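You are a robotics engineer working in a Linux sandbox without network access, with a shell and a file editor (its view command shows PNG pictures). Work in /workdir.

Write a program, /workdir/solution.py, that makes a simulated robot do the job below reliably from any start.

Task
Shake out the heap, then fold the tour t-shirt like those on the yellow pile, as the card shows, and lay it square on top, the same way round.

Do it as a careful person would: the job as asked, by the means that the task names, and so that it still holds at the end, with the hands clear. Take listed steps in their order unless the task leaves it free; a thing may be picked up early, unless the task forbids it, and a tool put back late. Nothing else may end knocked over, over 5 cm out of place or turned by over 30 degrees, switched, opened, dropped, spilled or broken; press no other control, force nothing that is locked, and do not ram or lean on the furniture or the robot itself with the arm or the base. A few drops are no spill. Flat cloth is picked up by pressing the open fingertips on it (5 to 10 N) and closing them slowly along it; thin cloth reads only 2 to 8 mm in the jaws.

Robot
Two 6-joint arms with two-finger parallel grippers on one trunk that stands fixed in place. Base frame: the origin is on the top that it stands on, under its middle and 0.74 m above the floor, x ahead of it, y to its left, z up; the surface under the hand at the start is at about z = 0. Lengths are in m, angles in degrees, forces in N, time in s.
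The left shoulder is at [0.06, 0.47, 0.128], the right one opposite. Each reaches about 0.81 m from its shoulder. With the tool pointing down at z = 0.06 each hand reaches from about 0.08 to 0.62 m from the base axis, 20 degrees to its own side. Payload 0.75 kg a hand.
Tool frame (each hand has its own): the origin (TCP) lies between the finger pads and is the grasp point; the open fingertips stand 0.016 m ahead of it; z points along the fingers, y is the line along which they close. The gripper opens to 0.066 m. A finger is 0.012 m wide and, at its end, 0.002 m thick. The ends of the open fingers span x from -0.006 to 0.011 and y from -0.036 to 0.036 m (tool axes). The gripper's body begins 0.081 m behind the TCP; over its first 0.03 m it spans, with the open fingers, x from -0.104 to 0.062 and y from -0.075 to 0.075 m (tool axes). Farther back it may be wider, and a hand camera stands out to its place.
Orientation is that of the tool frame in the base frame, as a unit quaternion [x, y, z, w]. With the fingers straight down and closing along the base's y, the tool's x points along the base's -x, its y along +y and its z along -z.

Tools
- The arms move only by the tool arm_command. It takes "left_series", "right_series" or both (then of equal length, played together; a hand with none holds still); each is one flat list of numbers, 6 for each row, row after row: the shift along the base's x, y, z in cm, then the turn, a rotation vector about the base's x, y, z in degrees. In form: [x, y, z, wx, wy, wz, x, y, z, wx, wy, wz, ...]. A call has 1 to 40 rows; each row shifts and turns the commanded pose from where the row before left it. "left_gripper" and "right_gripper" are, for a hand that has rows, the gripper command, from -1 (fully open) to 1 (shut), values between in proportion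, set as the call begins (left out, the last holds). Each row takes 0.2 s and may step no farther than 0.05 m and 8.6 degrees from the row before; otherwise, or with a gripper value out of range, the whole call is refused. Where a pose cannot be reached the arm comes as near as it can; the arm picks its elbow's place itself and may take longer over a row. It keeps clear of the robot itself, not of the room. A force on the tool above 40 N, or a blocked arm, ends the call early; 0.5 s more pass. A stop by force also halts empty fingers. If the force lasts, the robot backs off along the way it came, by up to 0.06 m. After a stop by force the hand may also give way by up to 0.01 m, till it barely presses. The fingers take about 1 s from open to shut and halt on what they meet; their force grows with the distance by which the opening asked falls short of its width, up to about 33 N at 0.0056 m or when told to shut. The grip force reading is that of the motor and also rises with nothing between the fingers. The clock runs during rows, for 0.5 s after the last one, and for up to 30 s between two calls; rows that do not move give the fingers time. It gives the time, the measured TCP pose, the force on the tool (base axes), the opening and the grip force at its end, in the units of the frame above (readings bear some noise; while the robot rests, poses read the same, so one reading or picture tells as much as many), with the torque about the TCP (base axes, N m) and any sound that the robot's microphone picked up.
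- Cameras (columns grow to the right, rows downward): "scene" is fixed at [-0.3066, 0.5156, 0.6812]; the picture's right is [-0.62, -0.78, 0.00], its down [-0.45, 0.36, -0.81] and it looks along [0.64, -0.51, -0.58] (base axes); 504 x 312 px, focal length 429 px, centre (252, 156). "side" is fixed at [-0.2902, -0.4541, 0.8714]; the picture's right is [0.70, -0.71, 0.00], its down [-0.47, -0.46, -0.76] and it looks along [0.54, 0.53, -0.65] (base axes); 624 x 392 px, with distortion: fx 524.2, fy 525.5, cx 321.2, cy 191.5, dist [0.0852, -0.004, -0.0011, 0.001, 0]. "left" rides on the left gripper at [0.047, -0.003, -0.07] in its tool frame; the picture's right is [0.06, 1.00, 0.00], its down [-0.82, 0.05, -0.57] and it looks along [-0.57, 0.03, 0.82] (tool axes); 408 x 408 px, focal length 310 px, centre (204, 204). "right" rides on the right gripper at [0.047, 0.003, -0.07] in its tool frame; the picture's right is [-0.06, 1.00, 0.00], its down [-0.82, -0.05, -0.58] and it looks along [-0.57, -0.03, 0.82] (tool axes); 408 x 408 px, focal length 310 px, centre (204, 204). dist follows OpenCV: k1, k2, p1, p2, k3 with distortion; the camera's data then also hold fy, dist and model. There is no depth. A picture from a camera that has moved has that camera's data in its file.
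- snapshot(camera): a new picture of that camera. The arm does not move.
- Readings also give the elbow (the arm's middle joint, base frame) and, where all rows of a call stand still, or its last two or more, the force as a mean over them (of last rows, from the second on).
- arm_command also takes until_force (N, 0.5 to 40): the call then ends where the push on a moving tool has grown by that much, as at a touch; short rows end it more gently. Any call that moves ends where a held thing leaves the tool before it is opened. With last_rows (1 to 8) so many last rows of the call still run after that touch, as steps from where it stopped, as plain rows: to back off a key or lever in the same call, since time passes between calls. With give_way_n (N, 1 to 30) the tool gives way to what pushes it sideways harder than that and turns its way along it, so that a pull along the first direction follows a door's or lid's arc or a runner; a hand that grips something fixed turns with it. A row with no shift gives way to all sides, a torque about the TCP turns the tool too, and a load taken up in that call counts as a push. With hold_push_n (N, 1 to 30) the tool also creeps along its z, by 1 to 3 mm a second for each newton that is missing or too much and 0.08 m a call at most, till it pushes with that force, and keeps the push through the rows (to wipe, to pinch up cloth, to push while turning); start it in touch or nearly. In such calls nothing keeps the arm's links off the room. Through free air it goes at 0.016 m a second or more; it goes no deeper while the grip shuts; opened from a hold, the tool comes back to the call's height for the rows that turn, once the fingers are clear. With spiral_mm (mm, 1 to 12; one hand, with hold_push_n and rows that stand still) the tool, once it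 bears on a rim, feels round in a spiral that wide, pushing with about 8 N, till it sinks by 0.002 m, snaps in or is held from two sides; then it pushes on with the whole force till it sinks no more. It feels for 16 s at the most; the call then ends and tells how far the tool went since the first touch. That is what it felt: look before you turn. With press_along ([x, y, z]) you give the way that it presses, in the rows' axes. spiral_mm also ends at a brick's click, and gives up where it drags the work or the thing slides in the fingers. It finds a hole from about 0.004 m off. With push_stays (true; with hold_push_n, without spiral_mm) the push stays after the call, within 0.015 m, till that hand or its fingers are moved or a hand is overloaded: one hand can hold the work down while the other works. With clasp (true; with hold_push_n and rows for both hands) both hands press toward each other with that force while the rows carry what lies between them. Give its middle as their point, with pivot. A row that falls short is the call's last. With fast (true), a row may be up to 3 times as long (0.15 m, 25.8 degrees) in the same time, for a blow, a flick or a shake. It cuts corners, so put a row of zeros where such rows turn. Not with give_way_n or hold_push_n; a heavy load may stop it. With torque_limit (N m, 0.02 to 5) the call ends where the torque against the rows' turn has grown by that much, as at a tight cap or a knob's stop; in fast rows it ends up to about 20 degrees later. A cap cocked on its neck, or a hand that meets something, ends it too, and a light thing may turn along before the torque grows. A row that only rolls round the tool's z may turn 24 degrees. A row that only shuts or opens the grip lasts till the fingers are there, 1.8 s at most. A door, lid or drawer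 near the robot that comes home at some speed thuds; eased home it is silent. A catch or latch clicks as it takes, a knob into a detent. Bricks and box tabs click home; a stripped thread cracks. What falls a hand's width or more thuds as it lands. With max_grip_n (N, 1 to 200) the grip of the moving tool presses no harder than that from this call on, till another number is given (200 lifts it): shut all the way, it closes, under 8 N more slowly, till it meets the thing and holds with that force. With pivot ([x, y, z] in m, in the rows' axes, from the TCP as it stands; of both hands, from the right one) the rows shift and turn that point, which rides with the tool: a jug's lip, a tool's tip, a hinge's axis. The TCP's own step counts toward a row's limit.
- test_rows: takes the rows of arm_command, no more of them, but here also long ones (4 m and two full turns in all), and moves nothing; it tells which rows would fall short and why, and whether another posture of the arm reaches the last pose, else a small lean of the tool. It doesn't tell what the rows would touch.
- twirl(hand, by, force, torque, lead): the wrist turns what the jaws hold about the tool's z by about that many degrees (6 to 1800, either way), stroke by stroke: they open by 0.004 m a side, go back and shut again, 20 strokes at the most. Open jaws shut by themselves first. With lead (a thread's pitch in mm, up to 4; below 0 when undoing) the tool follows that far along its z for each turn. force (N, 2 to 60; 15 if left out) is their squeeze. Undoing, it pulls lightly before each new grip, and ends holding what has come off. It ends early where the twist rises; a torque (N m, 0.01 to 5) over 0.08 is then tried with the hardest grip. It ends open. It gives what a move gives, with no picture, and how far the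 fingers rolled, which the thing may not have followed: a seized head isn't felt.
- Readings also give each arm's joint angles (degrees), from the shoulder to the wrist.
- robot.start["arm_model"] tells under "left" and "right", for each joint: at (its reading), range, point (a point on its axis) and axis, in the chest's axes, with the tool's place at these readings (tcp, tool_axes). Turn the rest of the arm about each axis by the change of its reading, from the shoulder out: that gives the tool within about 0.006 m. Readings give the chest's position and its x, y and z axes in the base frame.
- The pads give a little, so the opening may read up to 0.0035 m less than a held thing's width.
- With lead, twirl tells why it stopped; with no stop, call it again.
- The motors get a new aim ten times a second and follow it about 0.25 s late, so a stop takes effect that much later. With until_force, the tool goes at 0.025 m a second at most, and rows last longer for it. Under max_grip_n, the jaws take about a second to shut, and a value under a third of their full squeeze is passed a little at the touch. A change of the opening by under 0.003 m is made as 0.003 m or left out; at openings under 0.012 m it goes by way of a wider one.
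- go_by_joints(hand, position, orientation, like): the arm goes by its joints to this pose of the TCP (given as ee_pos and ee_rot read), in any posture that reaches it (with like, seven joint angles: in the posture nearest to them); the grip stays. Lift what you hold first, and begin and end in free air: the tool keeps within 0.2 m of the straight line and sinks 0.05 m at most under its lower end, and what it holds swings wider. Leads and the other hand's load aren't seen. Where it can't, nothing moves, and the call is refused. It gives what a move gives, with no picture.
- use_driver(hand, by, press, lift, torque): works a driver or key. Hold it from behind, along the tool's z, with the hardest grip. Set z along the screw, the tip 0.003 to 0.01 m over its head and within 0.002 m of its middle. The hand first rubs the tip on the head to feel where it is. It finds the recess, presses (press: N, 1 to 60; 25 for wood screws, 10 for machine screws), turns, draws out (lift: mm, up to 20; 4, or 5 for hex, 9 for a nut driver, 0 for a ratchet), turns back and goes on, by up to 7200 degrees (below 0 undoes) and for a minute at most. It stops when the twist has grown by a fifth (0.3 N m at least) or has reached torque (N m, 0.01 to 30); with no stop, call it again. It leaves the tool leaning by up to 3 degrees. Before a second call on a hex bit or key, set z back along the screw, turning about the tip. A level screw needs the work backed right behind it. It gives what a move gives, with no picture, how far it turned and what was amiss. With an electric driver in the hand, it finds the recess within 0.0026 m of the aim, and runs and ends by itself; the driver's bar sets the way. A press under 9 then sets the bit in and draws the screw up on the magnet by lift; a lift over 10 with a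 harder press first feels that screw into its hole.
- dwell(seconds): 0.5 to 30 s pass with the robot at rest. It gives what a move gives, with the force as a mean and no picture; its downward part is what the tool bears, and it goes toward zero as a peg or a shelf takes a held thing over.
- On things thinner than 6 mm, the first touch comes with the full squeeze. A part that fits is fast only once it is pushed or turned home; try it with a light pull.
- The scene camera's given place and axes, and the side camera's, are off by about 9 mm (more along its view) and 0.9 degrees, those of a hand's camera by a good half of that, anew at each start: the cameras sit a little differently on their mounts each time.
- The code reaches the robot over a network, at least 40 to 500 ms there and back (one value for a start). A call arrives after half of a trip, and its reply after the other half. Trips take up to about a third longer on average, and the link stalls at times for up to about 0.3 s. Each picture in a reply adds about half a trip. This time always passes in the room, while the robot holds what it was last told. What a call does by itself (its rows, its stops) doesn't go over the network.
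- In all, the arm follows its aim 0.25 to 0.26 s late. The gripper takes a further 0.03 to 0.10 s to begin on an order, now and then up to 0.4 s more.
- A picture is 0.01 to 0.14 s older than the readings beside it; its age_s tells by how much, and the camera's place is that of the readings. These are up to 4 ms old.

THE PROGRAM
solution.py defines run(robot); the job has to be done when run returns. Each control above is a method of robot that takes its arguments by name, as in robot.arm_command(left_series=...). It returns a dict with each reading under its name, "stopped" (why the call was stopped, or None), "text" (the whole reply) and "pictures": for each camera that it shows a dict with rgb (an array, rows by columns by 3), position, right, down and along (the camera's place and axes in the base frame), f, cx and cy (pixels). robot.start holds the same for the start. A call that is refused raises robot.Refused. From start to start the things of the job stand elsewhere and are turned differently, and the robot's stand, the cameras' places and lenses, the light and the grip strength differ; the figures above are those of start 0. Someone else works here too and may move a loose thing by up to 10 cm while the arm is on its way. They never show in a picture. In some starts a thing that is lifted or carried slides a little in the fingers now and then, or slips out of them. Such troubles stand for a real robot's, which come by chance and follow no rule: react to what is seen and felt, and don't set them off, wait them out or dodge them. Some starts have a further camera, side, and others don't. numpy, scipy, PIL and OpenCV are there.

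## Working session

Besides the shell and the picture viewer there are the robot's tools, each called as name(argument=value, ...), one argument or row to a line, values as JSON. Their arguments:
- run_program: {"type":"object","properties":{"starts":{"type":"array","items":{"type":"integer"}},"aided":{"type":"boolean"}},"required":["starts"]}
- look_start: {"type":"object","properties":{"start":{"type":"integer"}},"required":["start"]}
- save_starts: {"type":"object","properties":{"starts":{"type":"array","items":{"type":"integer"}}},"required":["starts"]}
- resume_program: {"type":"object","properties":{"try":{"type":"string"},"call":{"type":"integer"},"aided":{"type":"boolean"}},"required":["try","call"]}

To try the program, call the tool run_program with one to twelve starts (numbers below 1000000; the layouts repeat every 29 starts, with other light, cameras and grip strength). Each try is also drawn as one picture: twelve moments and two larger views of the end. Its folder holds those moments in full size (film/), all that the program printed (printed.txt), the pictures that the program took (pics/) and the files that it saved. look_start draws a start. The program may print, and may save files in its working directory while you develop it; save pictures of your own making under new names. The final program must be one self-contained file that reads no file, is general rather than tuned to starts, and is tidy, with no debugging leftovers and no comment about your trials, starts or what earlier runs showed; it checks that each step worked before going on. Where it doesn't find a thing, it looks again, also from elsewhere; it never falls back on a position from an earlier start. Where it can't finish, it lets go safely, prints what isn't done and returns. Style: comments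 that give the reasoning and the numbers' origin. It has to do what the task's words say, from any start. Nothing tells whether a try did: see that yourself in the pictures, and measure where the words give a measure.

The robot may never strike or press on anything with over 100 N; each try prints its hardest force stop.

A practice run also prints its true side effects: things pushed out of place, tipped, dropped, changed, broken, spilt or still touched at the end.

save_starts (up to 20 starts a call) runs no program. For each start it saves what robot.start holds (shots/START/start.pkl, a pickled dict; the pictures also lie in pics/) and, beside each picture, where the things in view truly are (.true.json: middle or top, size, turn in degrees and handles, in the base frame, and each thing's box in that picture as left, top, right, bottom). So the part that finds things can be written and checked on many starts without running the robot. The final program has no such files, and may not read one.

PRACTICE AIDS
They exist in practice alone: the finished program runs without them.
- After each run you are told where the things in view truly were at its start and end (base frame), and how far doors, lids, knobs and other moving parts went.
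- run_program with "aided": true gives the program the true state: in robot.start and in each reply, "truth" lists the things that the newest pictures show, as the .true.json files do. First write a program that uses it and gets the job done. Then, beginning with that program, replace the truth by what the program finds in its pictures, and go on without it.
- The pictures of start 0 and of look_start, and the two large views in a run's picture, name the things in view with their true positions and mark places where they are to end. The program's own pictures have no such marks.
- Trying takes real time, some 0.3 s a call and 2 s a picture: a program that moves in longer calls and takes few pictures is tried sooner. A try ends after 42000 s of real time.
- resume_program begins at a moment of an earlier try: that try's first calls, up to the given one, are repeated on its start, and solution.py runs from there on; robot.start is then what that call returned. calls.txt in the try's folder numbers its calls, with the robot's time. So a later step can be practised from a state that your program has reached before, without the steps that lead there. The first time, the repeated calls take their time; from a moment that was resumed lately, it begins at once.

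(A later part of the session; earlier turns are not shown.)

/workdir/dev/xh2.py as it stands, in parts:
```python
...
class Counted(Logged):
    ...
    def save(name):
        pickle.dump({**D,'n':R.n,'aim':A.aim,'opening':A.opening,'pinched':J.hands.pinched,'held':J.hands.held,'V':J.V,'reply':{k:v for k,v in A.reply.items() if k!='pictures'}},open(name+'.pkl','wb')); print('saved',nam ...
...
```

View /workdir/runs/028_start174/film.png

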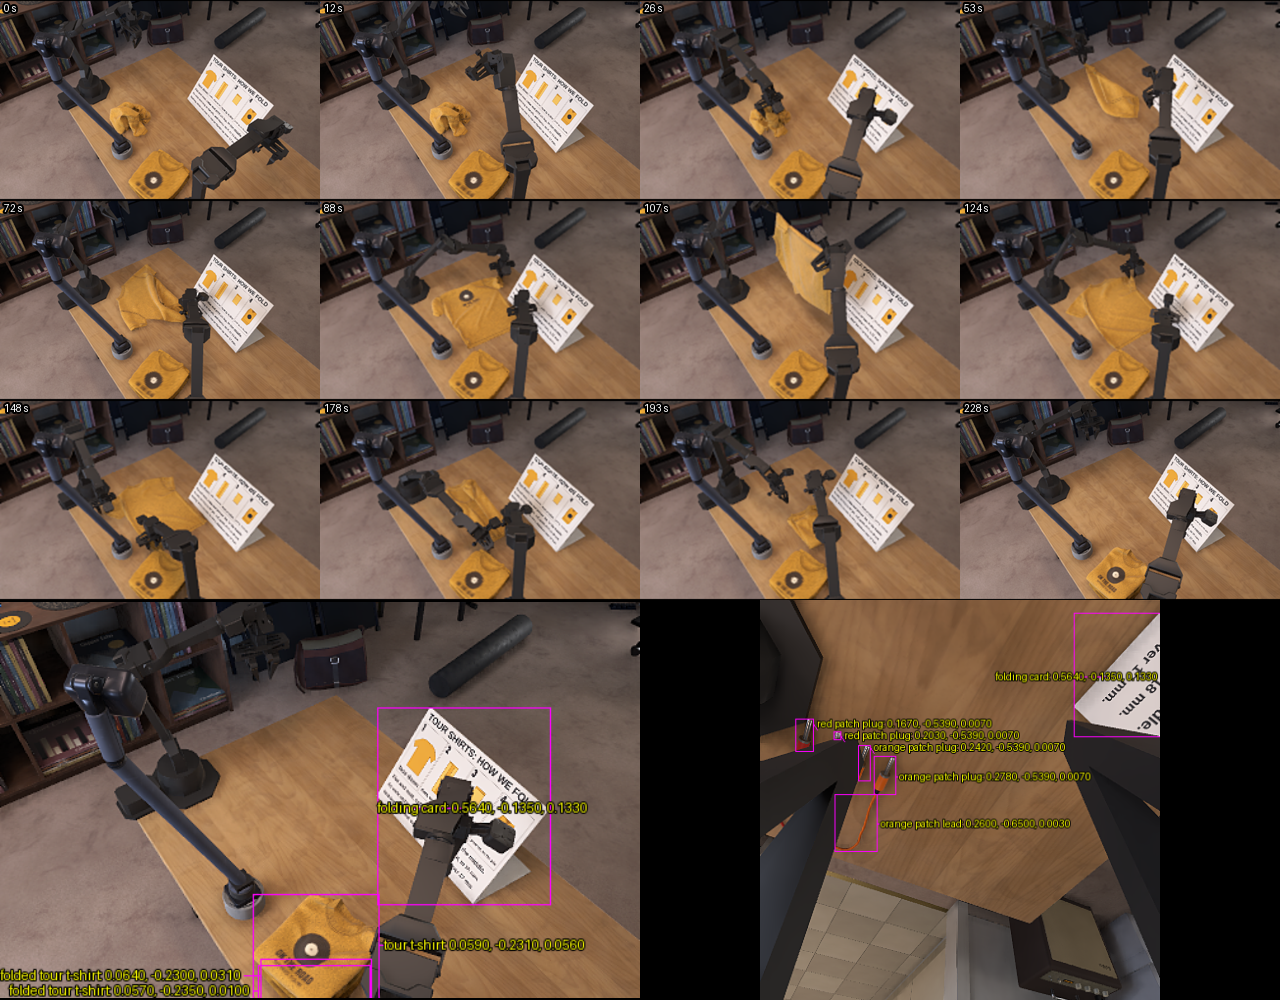

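```bash
cd /workdir; ls runs/028_start174/pics | tail -14; tail -12 runs/028_start174/calls.txt | cut -c1-200; ls dev | head -150
```

```text
131_left.json
131_left.png
132_right.json
132_right.png
134_right.json
134_right.png
136_right.json
136_right.png
148_right.json
148_right.png
150_right.json
150_right.png
152_right.json
152_right.png
117 208.5 s arm_command
118 209.8 s arm_command
119 214.7 s arm_command
120 218.1 s arm_command
121 220.8 s arm_command
122 223.6 s arm_command
123 223.7 s snapshot
124 224.9 s arm_command
125 225.1 s snapshot
126 226.2 s arm_command
127 226.4 s snapshot
128 228.1 s arm_command
ba0.py
ba1.py
build.py
cal_run.py
card.py
clean.py
cloth.py
cmp.py
col.py
cov.py
cov2.py
crop.py
d1.py
d2.py
dims.py
ds.py
dur.py
e1.py
eH.py
eI.py
eI2.py
eJ.py
ed.py
ex.py
f1.py
f2.py
f3.py
fake.py
g1.py
g2.py
goA.py
goB.py
goC.py
goD.py
goE.py
goF.py
goG.py
goG22.py
goH.py
goI.py
goI0.py
goJ.py
goS.py
hang.py
hz.py
hz1.py
hz2.py
hz3.py
hz4.py
jit.py
k1.py
kin.py
lay.py
lib.py
logged.py
m.py
many.py
mkstate.py
mont.py
o1.py
o2.py
o3.py
p1.py
p2.py
p3.py
p4.py
p5.py
pick.py
pile0.py
pile1.py
prof.py
q.py
q2.py
q3.py
q4.py
r1.py
r10.py
r11.py
r12.py
r13.py
r14.py
r15.py
r16.py
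r17.py
r2.py
r20.py
r21.py
r22.py
r23.py
r24.py
r25.py
r26.py
r27.py
r28.py
r29.py
r3.py
r30.py
r31.py
r32.py
r33.py
r34.py
r35.py
r36.py
r37.py
r38.py
r39.py
r4.py
r40.py
r41.py
r42.py
r43.py
r44.py
r45.py
r46.py
r47.py
r48.py
r49.py
r5.py
r50.py
r51.py
r52.py
r53.py
r54.py
r55.py
r56.py
r57.py
r58.py
r59.py
r6.py
r60.py
r61.py
r62.py
r63.py
r64.py
r65.py
r66.py
r67.py
r68.py
r69.py
r7.py
r70.py
r71.py
r72.py
r73.py
r74.py
r75.py
r76.py
r77.py
r78.py
r79.py
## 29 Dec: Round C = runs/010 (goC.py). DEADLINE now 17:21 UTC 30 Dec
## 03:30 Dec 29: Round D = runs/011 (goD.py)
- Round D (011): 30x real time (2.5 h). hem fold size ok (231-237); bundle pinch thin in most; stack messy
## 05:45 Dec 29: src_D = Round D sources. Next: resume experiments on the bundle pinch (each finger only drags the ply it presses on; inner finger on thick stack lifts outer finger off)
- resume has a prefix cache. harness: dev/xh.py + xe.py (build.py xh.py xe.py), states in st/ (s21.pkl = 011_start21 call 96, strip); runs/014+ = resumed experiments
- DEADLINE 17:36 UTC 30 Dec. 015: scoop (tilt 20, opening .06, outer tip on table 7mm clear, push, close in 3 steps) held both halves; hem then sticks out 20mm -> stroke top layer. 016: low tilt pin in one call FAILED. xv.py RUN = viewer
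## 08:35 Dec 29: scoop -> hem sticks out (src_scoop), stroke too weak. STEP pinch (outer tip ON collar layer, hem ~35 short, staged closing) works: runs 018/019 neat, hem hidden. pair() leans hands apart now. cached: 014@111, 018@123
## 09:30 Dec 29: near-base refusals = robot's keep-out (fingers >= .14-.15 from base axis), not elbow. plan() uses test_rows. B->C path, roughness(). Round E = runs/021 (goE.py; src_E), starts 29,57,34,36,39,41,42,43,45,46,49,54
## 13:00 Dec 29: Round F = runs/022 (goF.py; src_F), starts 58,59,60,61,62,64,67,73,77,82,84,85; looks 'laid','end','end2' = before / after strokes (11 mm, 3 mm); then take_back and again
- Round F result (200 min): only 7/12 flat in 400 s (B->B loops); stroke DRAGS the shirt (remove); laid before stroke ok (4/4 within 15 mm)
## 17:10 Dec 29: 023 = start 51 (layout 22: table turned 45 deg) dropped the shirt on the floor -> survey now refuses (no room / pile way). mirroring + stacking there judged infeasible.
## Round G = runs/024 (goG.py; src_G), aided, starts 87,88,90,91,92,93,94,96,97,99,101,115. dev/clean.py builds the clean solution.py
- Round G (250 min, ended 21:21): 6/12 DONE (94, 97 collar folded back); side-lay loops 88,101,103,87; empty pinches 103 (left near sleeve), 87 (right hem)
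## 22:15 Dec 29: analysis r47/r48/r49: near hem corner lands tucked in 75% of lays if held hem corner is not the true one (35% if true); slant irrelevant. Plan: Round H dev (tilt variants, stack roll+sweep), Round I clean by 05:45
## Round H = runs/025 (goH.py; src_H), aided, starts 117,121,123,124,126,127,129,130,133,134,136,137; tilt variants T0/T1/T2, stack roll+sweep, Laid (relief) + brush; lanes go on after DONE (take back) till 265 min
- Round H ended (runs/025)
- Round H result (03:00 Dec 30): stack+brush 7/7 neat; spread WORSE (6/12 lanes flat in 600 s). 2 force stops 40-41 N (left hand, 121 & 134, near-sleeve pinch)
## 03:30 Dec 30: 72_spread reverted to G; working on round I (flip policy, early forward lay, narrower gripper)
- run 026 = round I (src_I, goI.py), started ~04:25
```

```bash
cd /workdir; wc -l src/*; cat src/78_run*; cat src/7[0-7]*
```

```text
    12 src/00_head.py
   177 src/10_kin.py
   242 src/20_cam.py
   227 src/30_arms.py
   269 src/40_see.py
    80 src/50_table.py
   261 src/60_hands.py
   133 src/70_job.py
   315 src/72_spread.py
   124 src/74_fold.py
   136 src/76_stack.py
    45 src/78_run.py
  2021 total
# -------------------------------------------------------------- all in turn

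MOST_FAILURES = 8


def attempt(job, spreader, stacker, again):
    """Spread, fold and stack the shirt, from wherever it lies."""
    job.hands.put_down()
    job.check_time()
    if job.table is None:
        job.survey()
    # After a failure the shirt may lie on the pile and hide its print.
    elif again and not job.check_pile() and (stacker.lifted or not job.beside_pile(job.overview())):
        job.check_time(JOB_SECONDS)
        stacker.lifted = False
        job.undone = "the shirt is neither spread, folded nor on the pile"
        spreader.stretch(retried(lambda _: spreader.take_back()))
    stacker.lifted = False
    lie, folder = spreader.spread(), Folder(job)
    job.undone = "the shirt is neither folded nor on the pile"
    way = folder.fold_sides(lie).way
    way = retried(lambda _: folder.fold_hem(way))
    job.undone = "the shirt is not on the pile"
    stacker.stack(way)


def run(robot):
    cv2.setNumThreads(1)    # the room's clock runs on with the processor's time, which idle threads would add to
    job = Job(robot)
    spreader, stacker, reason = Spreader(job), Stacker(job), None
    for failures in range(MOST_FAILURES):
        try:
            attempt(job, spreader, stacker, failures > 0)
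            reason = None
            break
        except Hopeless as error:
            reason = error
            break
        # The last three come of outlines that make no sense; the next attempt begins with a new look.
        except (Trouble, robot.Refused, ValueError, IndexError, cv2.error) as error:
            reason = error
    job.hands.put_down()
    job.arms.go(PARK)
    if reason:
        print(f"Not done: {job.undone} ({reason}).")
# --------------------------------------------------------------------- job

# Poses from which the two hand cameras together see all of the table between pile, card and edge.
LOOK = {"left": place((0.37, 0.31, 0.49), 38, -9, -162), "right": place((0.18, -0.04, 0.48), 48, 24, 148)}
LEFT_LOOK = place((0.22, 0.26, 0.55), 46, -18, -153)      # the most that the left one sees alone
PARK = {"left": place((0.35, 0.42, 0.3), roll=-90), "right": place((0.28, -0.33, 0.3), roll=90)}
# Views of the table with much lean and roll between them, which the calibration needs.
SURVEY = {"left": [place((0.3, 0.3, 0.25), -20), place((0.33, 0.1, 0.22), -10), place((0.33, 0.1, 0.22), roll=-80),
                   place((0.2, 0.2, 0.42), 30, 0, -165), place((0.45, 0.44, 0.42), 35, 0, -165), LOOK["left"]],
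          "right": [place((0.3, -0.35, 0.25), -20), place((0.3, -0.2, 0.22), -10), place((0.3, -0.2, 0.22), roll=80),
                    place((0.33, -0.17, 0.42), 30, 0, 165), place((0.1, -0.22, 0.42), 30, 0, 165), LOOK["right"]]}
JOB_SECONDS = 260       # the job takes about so long, and is given three times as much


class Job:
    """The robot's arms, eyes and hands, and what they have found on the table."""

    def __init__(self, robot):
        self.arms = Arms(robot)
        self.eyes, self.hands = Eyes(self.arms), Hands(self.arms)
        self.table = None
        self.undone = "the shirt is neither spread, folded nor on the pile"
        self.last_look = None, []       # the arms' reply at the last look, and its pictures

    def check_time(self, needed=0):
        if self.arms.reply["time_s"] + needed > 3 * JOB_SECONDS:
            raise Hopeless("the time that was set for the job is up")

    def tour(self):
        """Pictures of the whole table by the hand cameras."""
        pictures = []
        for poses in zip(*SURVEY.values()):
            self.arms.go(dict(zip(HANDS, poses)), {h: FULL_OPENING for h in HANDS})
            pictures += self.eyes.snap(*HANDS)
        return pictures

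    def survey(self):
        """Calibrate, and find the pile, the card and the free table."""
        pictures, fixed = self.tour(), self.eyes.snap(*self.eyes.fixed)
        calibration = Calibration(self.arms.calibration.errors)
        matches, miss = calibration.fit([calibration.correct(p) for p in pictures + fixed])
        if matches < 200 or miss > CELL:
            raise Trouble("the cameras do not agree on the table")
        self.arms.calibration = calibration
        self.arms.update_poses()
        self.eyes.learn_wood(pictures + fixed)
        top = self.eyes.top(pictures)
        # The pile covers more of the table than the heap does, and shows its print.
        places = [GRID[mask].mean(axis=0) for mask in patches(top.yellow) if area(mask) > 0.015]
        table = Table(self.find_pile(places), top)
        if abs(wrap(table.pile.lie.way)) > 60:
            raise Hopeless("the pile is so turned that the arms would have to cross over it")
        if table.spare < -0.03:     # a sleeve's tip may curl up against something by that much
            raise Trouble("there is no room within both arms' reach to lay the shirt flat")
        self.table, self.arms.room = table, table.room

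    def find_pile(self, places):
        """Look at each place from two sides, and from two more if need be."""
        for xy in places:
            pictures = []
            for picture in self.views_of(xy):
                pictures.append(picture)
                try:
                    pile = Pile(self.eyes, pictures)
                except Trouble:
                    continue
                if 0.8 * SHIRT_LENGTH < 2 * pile.length < 1.2 * SHIRT_LENGTH:
                    return pile
        raise Trouble("the pile is not found")

    def check_pile(self):
        """Whether the pile's own print shows; if that has moved, the pile is measured again."""
        old = self.table.pile
        pictures, label = self.print_near(old.lie.origin)
        if label is None or abs(label[2] - old.height) > 0.008:
            return False
        if length(label - old.label) > 0.01:
            pile = Pile(self.eyes, pictures)
            # Where the shirt touches the pile they look like one, and only the print's shift is known.
            if max(abs(pile.width - old.width), abs(pile.length - old.length)) > 0.01:
                pile.width, pile.length = old.width, old.length
                pile.lie = Lie(old.lie.origin + (label - old.label)[:2], old.lie.way)
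            self.table = Table(pile, self.table.top)
            self.arms.room = self.table.room
        return True

    def print_near(self, xy, least=2):
        """At least so many pictures of a place, and the middle of the print that they show there, or None."""
        pictures = []
        for picture in self.views_of(xy):
            pictures.append(picture)
            label = Pile.find_label(self.eyes, pictures)
            if label is not None and len(pictures) >= least:
                break
        return pictures, label

    def beside_pile(self, pictures, z=0.003):
        """The largest piece of cloth that the pictures show beside the pile, or None; a scrap does not count."""
        top = self.eyes.top(pictures, z)
        found = patches(top.yellow & ~self.table.pile.mask(0.015))
        return Patch(found[0], top) if found and area(found[0]) > 0.002 else None

    def shirt_in(self, pictures, z=0.003):
        patch = self.beside_pile(pictures, z)
        if patch is None:
            raise Trouble("the shirt is not in sight")
        return patch

    def overview(self):
        """Let go and take pictures from above, unless nothing has moved since the last ones."""
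        if self.last_look[0] is not self.arms.reply:
            self.hands.let_go()
            self.arms.go(LOOK, {h: FULL_OPENING for h in HANDS})
            self.last_look = self.arms.reply, self.eyes.snap(*HANDS)
        return self.last_look[1]

    def look(self, z=0.003):
        """The shirt, whose edges lie at about the height z, as seen from above or else from all round."""
        return self.beside_pile(self.overview(), z) or self.shirt_in(self.tour(), z)

    def look_past_right_hand(self):
        """Let go with the left hand only, and look at the shirt with its camera."""
        self.hands.let_go(["left"])
        self.arms.go({"left": LEFT_LOOK}, {"left": FULL_OPENING})
        return self.shirt_in(self.eyes.snap("left", *self.eyes.fixed))

    def views_of(self, xy):
        """Pictures of a place on the pile by the right hand's camera, from one side after the other."""
        self.hands.let_go()
        for shift in ((0.08, 0.02), (-0.06, 0.0), (0.02, 0.08), (0.06, -0.06)):
            pose = viewing("right", at(xy + shift, 0.38), at(xy, 0.04), 160)
            self.arms.go({"left": PARK["left"], "right": pose}, {"right": FULL_OPENING})
            yield self.eyes.snap("right")[0]
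# --------------------------------------------------------------- spreading

# Of each side of the shirt, the right hand takes the hem corner and the left hand the sleeve tip.
CORNER = {"right": HEM, "left": SLEEVE}
OUTWARD = {"right": toward(-45), "left": toward(13)}
# So far out of place, a hem corner is still drawn straight in folding, and a sleeve still stands out enough to be held.
CORNER_SLACK = {"right": 0.045, "left": 0.085}
TIP_RANGE = {"right": 0.16, "left": 0.1}        # so far from its place, a tip may stand for a corner that is tucked under
TIP_WAY = {"right": toward(-45), "left": toward(30)}    # of a sleeve that is doubled back, the shoulder's end is sought
SLEEVE_ROOT = 0.19      # farther from the middle than this, there is only sleeve
# Laying down by two hands: a row, the share of the way that is made by then, and the height as a share of the
# hanging length. In the end the hands go forward about as fast as they sink, so that the cloth does not pile up.
ENDS_LAYING = np.array([[0, 0, 1.16], [4, 0, 0.775], [10, 0.5, 0.41], [16, 1, 0.09], [17, 1, 0.025]])
# The hem's free corner meets the table at 0.8 of that length. A shallow stretch there makes it trail and not tuck under.
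SIDE_LAYING = np.array([[0, 0, 1.16], [3, 0, 0.87], [8, 0.3, 0.72], [12, 0.675, 0.41], [16, 1, 0.1], [17, 1, 0.025]])
DIAGONAL = length(SLEEVE + HEM * (1, -1))       # from a sleeve's tip to the opposite hem corner: no line is longer
WHOLE_TRAIL = DIAGONAL - 2 * CORNER_GRIP - 0.036      # hems and cuffs curl, which takes some 3 cm off
CUFF_STEP, SHOULDER_STEP = 0.145, 0.097     # a free sleeve stands out steeply at its cuff, and slopes at its shoulder
SIDE_TILT = 0.73        # the hand on the sleeve is higher by this share of what the sleeve sticks out beyond the hem
MOST_LAYS = 10          # a pleat that has outlasted so many is better shaken out from a single corner
TRAIL_VIEW = viewing("right", np.array([0.32, -0.14, 0.28]), np.array([0.33, 0.03, 0]), -35)


def open_share(patch):
    return area(patch.mask) / cv2.contourArea(SHIRT.corners.astype(np.float32))


def steps_behind(patch, frame):
    """By how much the cloth that reaches back from the hands' line rises toward the left, place by place."""
    u, v = frame.local(patch.points).T
    reach = np.array([np.max(-u[abs(v - s) < 0.004], initial=0) for s in np.arange(-0.23, 0.201, 0.005)])
    # Steps are taken over 5 cm. The free sleeve lies 0.25 to 0.33 m back; steps nearer to the hands are pleats.
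    return (reach[10:] - reach[:-10]) * (np.maximum(reach[10:], reach[:-10]) > 0.21)


class Spread:
    """What is seen of the shirt: how its flat part lies, and how well its corners show."""

    def __init__(self, patch, guess=None):
        self.patch = patch
        self.lie = SHIRT.refined(guess, patch) if guess else SHIRT.fitted(patch, range(0, 360, 4))
        self.misses = SHIRT.misses(self.lie, patch)[0]
        self.matched = SHIRT.matched(self.lie, patch)
        # Doubled along any one line, the shirt still covers more than half of its area.
        self.recognised = open_share(patch) > 0.52
        inked = ~patch.top.yellow & patch.mask & (length(GRID - self.lie.place(PRINT)) < 0.07)
        self.face_up = area(inked) > 0.002      # the disc covers 0.005 square metres
        self.due = {(h, side): self.lie.place(CORNER[h] * (side, 1)) for h in HANDS for side in (1, -1)}
        self.tips, self.showing = {}, {}
        for (hand, side), due in self.due.items():
            # A corner shows from 0 to 1, by how near its place and how square the tip is that stands for it.
            tip = patch.tip_toward(self.lie.axes @ (TIP_WAY[hand] * (side, 1)), due, TIP_RANGE[hand])
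            self.tips[hand, side] = due if tip is None else tip
            self.showing[hand, side] = 0 if tip is None else np.exp(-(length(tip - due) / 0.06)**2) * patch.squareness(tip)

    def worth(self, side):
        """How well a side shows; a hem corner that is not the true one does more harm than such a sleeve tip."""
        return self.showing["right", side] * np.sqrt(self.showing["left", side])

    def miss_near(self, uv, within):
        """How far the cloth's edge is from the pattern's, on average round a place of the pattern."""
        return self.misses[length(SHIRT.points - uv) < within].mean()

    def tip_in_pattern(self, hand, side):
        """Where a tip lies in the pattern's axes, mirrored onto side 1."""
        return self.lie.local(self.tips[hand, side]) * (side, 1)

    def slackness(self, side):
        """How far the worse corner of a side is out of place, in units of what it may be."""
        return max(length(self.tip_in_pattern(h, side) - CORNER[h]) / CORNER_SLACK[h] if self.showing[h, side] else np.inf
                   for h in HANDS)

    def body_share(self):
        """How much of the pattern is covered, the sleeves left aside."""
        covered, whole = (np.sum(abs(self.lie.local(points)[:, 0]) < SLEEVE_ROOT)
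                          for points in (self.patch.points, GRID[polygon(self.lie.place(SHIRT.corners))]))
        return covered / whole

    def roughness(self):
        """The worst fault, in units of what folding still smooths out: a pleat, a tucked collar or hem, a slack corner.

        The tip of one sleeve may be doubled back, as it ends inside the fold anyway.
        """
        # Its blurred rim makes a quite flat shirt look some 4 % larger than the pattern.
        return max((1.035 - self.body_share()) / 0.06, (1.04 - open_share(self.patch)) / 0.09,
                   self.miss_near((0, SHIRT_LENGTH), 0.13) / 0.013, self.miss_near((0, 0), 0.1) / 0.008,
                   self.slackness(1), self.slackness(-1))

    def spot(self, hand, side, line=None):
        tip = self.tips[hand, side]
        return Corner(tip, self.patch.outward_at(tip), line)


class Spreader:
    """Gets the shirt from a heap to lying flat and face down.

    Whatever a hanging cloth is held by, a corner hangs lowest. So one hand finds the ends of a
    diagonal; laid down by these the shirt shows a whole side, and laid down by that it is flat.
< truncated lines 290-522 >
...lder:
    """Folds the flat shirt as the card shows: the sides with the sleeves in, then the hem to the collar."""

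    def __init__(self, job):
        self.job, self.arms, self.hands = job, job.arms, job.hands
        self.half = job.table.pile.width / 2 + 0.0025      # the pile's lower shirts stand out a little under the top one

    def half_at(self, v):
        """Half the width that the strip is to have so far from the hem."""
        return self.half - TAPER * (1 - v / 0.455)

    def fold_side(self, guess, side):
        """Take hem corner and sleeve tip, draw them out, and carry them in an arc to their mirror images in the fold."""
        hands, seen = self.hands, Spread(self.job.look(), guess)
        lie = seen.lie
        if seen.slackness(side) > 1.6:
            raise Trouble("a corner of the shirt does not show")
        hands.pinch({h: seen.spot(h, side, lie.way) for h in HANDS})
        first, ways, normal = {}, {}, unit((0.455, -TAPER))
        for hand in HANDS:
            # The tip that is seen lies 5 mm inside the pattern's, as the cloth's corners are rounded.
            # One that lies farther in may be slack or tucked under, so it is drawn out part of the way.
            tip = seen.tip_in_pattern(hand, side)
            slack = 0.6 * (CORNER[hand] - 0.005 * OUTWARD[hand] - tip)
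            due = tip + slack * MOST_DRAW[hand] / max(length(slack), MOST_DRAW[hand])
            first[hand] = hands.held[hand] + lie.place(due * (side, 1)) - seen.tips[hand, side]
            inner = due - CORNER_GRIP * OUTWARD[hand]
            mirrored = inner - normal * (2 * (inner - (self.half_at(0), 0)) @ normal - SIDE_LOOP[hand])
            ways[hand] = lie.place(mirrored * (side, 1)) - first[hand]
        move = self.arms.move()
        for angle in np.linspace(0, np.pi, 10):
            # A half circle would be 0.5 of the way high; a lower arc leaves slack, so the body is not dragged.
            made = (1 - np.cos(angle)) / 2
            move.to({h: hands.carrying(h, first[h] + made * way, 0.012 + 0.004 * made + 0.36 * length(way) * np.sin(angle),
                                       -2 * made * hands.skew(h, lie.way), -unit(way) * FOLD_LEAN * made)
                     for h, way in ways.items()}, rows=1 if angle else 2)
        move.run()
        hands.check(*HANDS)
        return lie

    def fold_sides(self, lie):
        """The near side goes first: drawing it out takes up what slack the laying has left."""
        near = retried(lambda _: self.fold_side(lie, -1))
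        seen = Spread(self.job.look(), near)
        u, v = seen.lie.local(seen.patch.points).T
        if any(abs(np.min(u[abs(v - at_v) < 0.04], initial=0) + self.half_at(at_v)) > 0.04 for at_v in (0.1, 0.25, 0.4)):
            raise Trouble("the first side is not folded along its line")
        return retried(lambda _: self.fold_side(seen.lie, 1))

    def strip(self, way):
        """The shirt with both sides in; its upper half will show, and its lower half has to fit under that."""
        strip = Oblong(self.job.look(STRIP_EDGE), way)
        spare = 2 * self.half - strip.widths
        # A lower half that is much narrower than planned is a thick roll, which would show as a hump.
        narrow = np.mean(2 * self.half_at(strip.stations[:4]) - strip.widths[:4]) > WIDTH_SLACK + 0.005
        if (abs(strip.length - SHIRT_LENGTH) > 0.025 or narrow or spare.min() < -WIDTH_SLACK
                or spare[5:].min() > WIDTH_SLACK + 0.005 or spare[5:].max() > 2.5 * WIDTH_SLACK):
            raise Trouble("the sides are not folded to the pile's width")
        return strip

    def collar_goal(self, lie):
        """Where along the strip the collar is to be drawn: toward the right arm, as far as the pile allows."""
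        table = self.job.table
        v = SHIRT_LENGTH - (lie.place((0, SHIRT_LENGTH))[1] - COLLAR_Y) / lie.axes[1, 1]
        across = np.linspace(-self.half, self.half, 9)
        while v < SHIRT_LENGTH / 2 and sample(table.space, lie.place(
                np.c_[across, np.full(9, v - (SHIRT_LENGTH + HEM_SHORT) / 2 + FOLD_ROOM)])).min() < 0:
            v += 0.005
        return v

    def collar_found(self, strip, guess):
        """The middle of the strip's collar end after it has been dragged, as the fixed cameras see it."""
        edge = strip.lie.local(strip.patch.edge) - (0, strip.length)
        end = Outline(edge[edge[:, 1] > -0.08][::2], (strip.patch.normals @ strip.lie.axes)[edge[:, 1] > -0.08][::2])
        patch = self.job.shirt_in(self.job.eyes.snap(*self.job.eyes.fixed), STRIP_EDGE + 0.002)
        found = end.refined(guess, patch)
        return found.origin if end.agreement(found, patch).mean() > 0.2 else guess.origin

    def fold_hem(self, way):
        """Draw the strip back by its hem till the right hand can reach the collar, then fold it in half."""
        hands, strip = self.hands, self.strip(way)
        lie, across = strip.lie, strip.widths[0] / 2 - 0.026
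        spots = {h: edge_spot(lie.place((side * across, strip.ends_at(side * across)[0])), lie.way + 180, HEM_GRIP, 0.002)
                 for h, side in zip(HANDS, (-1, 1))}
        hands.pinch(spots)

        def pair(v, z, leans=(0.0, 0.0)):
            return hands.pair(lie.place((0, v)), lie.way + 90, 2 * across, z, leans=leans)

        top = self.collar_goal(lie)
        back = top - (strip.length - HEM_GRIP) + DRAG_LOSS
        move = self.arms.move().to(pair(0.01, 0.06), CALM).to(pair(0.3 * back, 0.85 * DRAG_HEIGHT), CALM)
        move.to(pair(back, DRAG_HEIGHT), CALM).run()
        hands.check(*HANDS)
        # The dragged strip lies along the line from the hands to the collar, where v begins from now on.
        collar = self.collar_found(strip, Lie(lie.place((0, top)), lie.way))
        lie = Lie(collar, heading(collar - lie.place((0, back))))
        fold, last = -strip.length / 2, -HEM_SHORT - HEM_GRIP
        leans = np.array([backward_lean(h, at(lie.place((side * across, last)), HEM_END), lie.way, FOLD_LEAN)
                          for h, side in zip(HANDS, (-1, 1))])
        move = self.arms.move().to(pair(fold, 0.185), CALM)
        for angle in np.linspace(0, np.pi / 2, 8)[1:]:
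            # The powers flatten the quarter circle, which leaves slack, so the fold is not dragged.
            move.to(pair(fold + (last - fold) * np.sin(angle)**1.3, HEM_END + (0.185 - HEM_END) * np.cos(angle)**1.3,
                         leans * np.sin(angle)), rows=1)
        move.run()
        hands.check(*HANDS)
        hands.let_go(sweep=at(0.03 * lie.axes[:, 1], 0))
        return lie.way
# ---------------------------------------------------------------- stacking

BUNDLE_U = 0.058        # the bundle is held beside the collar, so far from its middle line
HEM_DEPTHS = (0.033, 0.042, 0.026)      # how much of the hem the pinch takes, try by try
BOTH_HALVES = 0.005     # the jaws read up to 4.5 mm on one half of the bundle, and 6 mm or more on both
SHRINK = 0.018          # carrying and laying shorten the bundle by so much
SIZE_SLACK = 0.022      # the task allows 2.5 cm, and an outline is seen to about 3 mm
STACK_END = 0.026       # the fingertips let go so high over the pile, at the middle of the bundle's thickness
STACK_SWEEP = 0.04      # the flap in the jaws is some 4.5 cm long; a sweep of this length rolls half of it out
LEAN_DRIFT = 0.0005     # the bundle ends so far across the pile for each degree that the left fingers lean across it
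PRINT_AHEAD = 0.007     # the bundle's fold is rounder than those of the pile, which leaves its print farther from it
TAUT = 0.004            # hands that lean together sag together, so they are sent this much farther apart
# Over the pile the fingers lean toward each other: 20 degrees or more, and the left ones up to 45 to reach so far.
# Cloth that was pinched less slanted than that is twisted toward the middle, which bunches the collar.
SLANT = {"left": -48, "right": 32}


class Laid:
    """What is seen of the shirt on the pile, in the pile's axes."""

    def __init__(self, job):
        pile = job.table.pile
        pictures, label = job.print_near(pile.lie.origin, 3)
        if label is None:
            raise Trouble("the print does not show on top")
        uv = pile.lie.local(job.eyes.top(pictures, (label[2] + pile.height) / 2).cloth_at(label).points)
        self.out = np.r_[-uv.min(axis=0), uv.max(axis=0)] - np.tile((pile.width / 2, pile.length / 2), 2)
        self.offset = pile.lie.local(label[:2]) - (0, pile.lie.local(pile.label[:2])[1] + PRINT_AHEAD)
        self.thickness = label[2] - pile.height
        self.uv, self.z = relief(pictures, pile.lie, (pile.width / 2 - 0.01, pile.length / 2 - 0.01),
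                                 pile.height + np.arange(0, 0.09, CELL))
        self.level = np.nanmedian(self.z[abs(self.uv[..., 1]) < 0.04])      # of the chest

    def flap(self, height):
        """The points of the largest part near the collar that stands higher than the chest by so much, or None."""
        found = patches(shrink((self.z > self.level + height) & (self.uv[..., 1] > 0.02), 1))
        return self.uv[found[0]] if found and area(found[0]) > 0.0004 else None

    def square(self):
        return max(abs(self.offset).max(), self.out.max()) < SIZE_SLACK and self.thickness < 0.05


class Stacker:
    """Lays the folded shirt on the pile, and checks how it lies there."""

    def __init__(self, job):
        self.job, self.arms, self.hands = job, job.arms, job.hands
        self.lifted = False     # whether the shirt has been on its way to the pile
        self.aim = np.zeros(2)      # makes up for how far off an earlier laying ended

    def lift(self, lie, size, grip):
        """Pinch both halves at the collar end, size from the fold; returns the move that lifts them."""
        hands, pile, hanging = self.hands, self.job.table.pile, size - grip
        opening = np.clip(grip - 0.012, 0.04, FULL_OPENING)
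        spots = {h: Step(lie.place((side * BUNDLE_U, hanging)), lie.way, opening, SLANT[h])
                 for h, side in zip(HANDS, (1, -1))}
        hands.pinch(bound_for(spots, {h: pile.lie.place((side * BUNDLE_U, 0.07)) for h, side in zip(HANDS, (-1, 1))}))
        if min(map(self.arms.width, HANDS)) < BOTH_HALVES:
            raise Missed("a hand has only one half of the bundle")
        self.lifted = True
        move = self.arms.move()
        # Going back toward the fold while rising peels the bundle off without dragging it.
        for share, z in ((1.0, 0.05), (0.7, 0.7 * hanging), (0.35, hanging + 0.09)):
            move.to(hands.pair(lie.place((0, share * hanging)), lie.way - 90, 2 * BUNDLE_U, z), CALM)
        return move

    def over_pile(self, uv, z, lean=FOLD_LEAN, sags=(0.0, 0.0)):
        """Poses with the fingers pointing back from the pile's collar, and the jaws flat on the cloth."""
        pile = self.job.table.pile
        ahead = pile.lie.axes[:, 1]
        return self.hands.pair(pile.lie.place(self.aim + uv), pile.lie.way + 90, 2 * BUNDLE_U + TAUT,
                               pile.height + z + np.mean(sags), sags[0] - sags[1], -lean * ahead, least_apart=20,
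                               closing=at(ahead, -np.tan(np.radians(lean))))

    def lay(self, move, hanging):
        """Set the hanging bundle down fold first and go on toward the pile's collar, which brings the print up."""
        # The fold's rounding ends 8 mm beyond the length that hung. Setting it
        # down a little too far back leaves the last bit to be drawn straight.
        lie, fold = self.job.table.pile.lie, 0.008 - self.job.table.pile.length / 2
        first, last = fold - 0.013, fold + hanging
        across = axes_of("left", self.over_pile((0, last), STACK_END)["left"])[:2, 2] @ lie.axes[:, 0]
        u = -LEAN_DRIFT * max(np.degrees(np.arcsin(across)) - 20, 0)
        move.to(self.over_pile((u, 0.08), hanging + 0.06, 0), CALM).to(self.over_pile((u, first), hanging + 0.04), CALM).run()
        self.hands.check(*HANDS)
        # From hands that are not level the bundle would hang askew.
        sags = [self.arms.sag(h) for h in HANDS]
        move = self.arms.move().to(self.over_pile((u, first), hanging + 0.04, sags=sags), rows=1).wait(2 * ROW)
        move.to(self.over_pile((u, first), hanging - 0.015, sags=sags), rows=2)
        for made in np.linspace(0, 1, 9)[1:]:
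            z = STACK_END + (hanging - 0.015 - STACK_END) * (1 - made)**0.9
            move.to(self.over_pile((u, first + made * (last - first)), z, sags=sags), rows=1)
        move.run()
        self.hands.check(*HANDS)
        self.hands.let_go(sweep=at(STACK_SWEEP * lie.axes[:, 1], 0))

    def carry(self, way, depth):
        """Take the bundle from the table to the pile."""
        bundle, pile = Oblong(self.job.look(BUNDLE_EDGE), way), self.job.table.pile
        size = np.mean([bundle.ends_at(side * BUNDLE_U)[1] for side in (1, -1)])
        if (max(abs(size - SHRINK - pile.length), abs(bundle.widths.max() - pile.width)) > SIZE_SLACK
                or bundle.widths.min() < pile.width - 2 * SIZE_SLACK):
            raise Trouble("the folded shirt is not of the pile's size")
        self.job.check_pile()
        # The hem's place follows from the bundle's length; the fold's rounding takes up 1 cm.
        grip = np.clip(2 * size - SHIRT_LENGTH + 0.01, 0.015, 0.06) + depth
        self.lay(self.lift(bundle.lie, size, grip), size - grip)

    def brush(self, flap, level):
        """Roll a flap toward the collar with trailing fingertips, which clear the chest and so do not drag it."""
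        lie, opening = self.job.table.pile.lie, 0.036
        axes = turn(at(lie.axes[:, 0], 0) * -20) @ rz(lie.way) @ DOWN
        u, first = np.clip(flap[:, 0].mean(), -0.07, 0.07), flap[:, 1].min() - 0.02

        def pose(v, height):
            return {"right": touching("right", at(lie.place((u, v)), level + height), axes, opening)}

        self.arms.go(pose(first, 0.05), {"right": opening})
        sag = self.arms.sag("right")
        # Beyond the hem that lies under it, the shirt falls off by 1.5 cm.
        move = self.arms.move().to(pose(first, 0.005 + sag), rows=2).wait(ROW).to(pose(0.14, sag - 0.008), CALM / 2)
        move.by(UP * 0.08, ["right"]).run()

    def stack(self, way):
        retried(lambda depth: self.carry(way, depth), HEM_DEPTHS)
        self.job.undone = "the shirt does not lie neatly on the pile"
        laid = Laid(self.job)
        # What the jaws held was doubled back, and does not always spring open.
        for _ in range(3):
            if laid.flap(0.01) is not None:
                self.brush(laid.flap(0.01), laid.level)
                laid = Laid(self.job)
        if not laid.square():
            self.aim -= 0.7 * np.clip(laid.offset, -0.03, 0.03)
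            raise Trouble("the shirt is not square on the pile")
        if laid.flap(0.015) is not None:
            raise Trouble("the collar stands up")
```

```bash
cd /workdir; md5sum solution.py; cat dev/m.py; cat dev/lib.py; python3 - <<'E'
from PIL import Image, ImageDraw
import glob
S=list(range(174,186))
for part,ss in enumerate((S[:6],S[6:])):
    W=Image.new('RGB',(408*3+0,408*4))
    W=Image.new('RGB',(6*300,3*300))
    for i,s in enumerate(ss):
        fs=sorted(glob.glob(f'runs/028_start{s}/pics/*_right.png'),key=lambda f:int(f.split('/')[-1].split('_')[0]))[-3:]
        for j,f in enumerate(fs):
            im=Image.open(f).convert('RGB').resize((300,300))
            ImageDraw.Draw(im).text((4,4),f'{s} {f.split("/")[-1]}',fill=(255,255,255))
            W.paste(im,(i*300,j*300))
    W.save(f'view/end028_{part}.png')
E
```

```text
103ed96f22f9c0125f79661c9f9c7828  solution.py
import sys,cv2,numpy as np,glob,os
def mont(files,out,cols=4,h=408):
    ims=[]
    for f in files:
        im=cv2.imread(f) if isinstance(f,str) else f
        im=cv2.resize(im,(int(im.shape[1]*h/im.shape[0]),h),interpolation=cv2.INTER_CUBIC if h>im.shape[0] else cv2.INTER_AREA)
        if isinstance(f,str): cv2.putText(im,os.path.basename(f)[:-4],(3,14),0,0.5,(0,255,0),1)
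        ims.append(im)
    rows=[np.hstack(ims[i:i+cols]) for i in range(0,len(ims),cols)]
    W=max(r.shape[1] for r in rows)
    cv2.imwrite(out,np.vstack([np.pad(r,((0,0),(0,W-r.shape[1]),(0,0))) for r in rows]))
if __name__=='__main__':
    mont(sys.argv[4:],sys.argv[1],int(sys.argv[2]),int(sys.argv[3]))
import os
os.environ.setdefault('OPENBLAS_NUM_THREADS','1')
import glob,pickle,json,sys,time
for _f in sorted(glob.glob('/workdir/src/[1-8]*.py')): exec(compile(open(_f).read(),_f,'exec'))
np.set_printoptions(precision=3,suppress=True,linewidth=220)
sys.path.insert(0,'/workdir/dev')
from m import mont
exec(open('/workdir/dev/logged.py').read())
```

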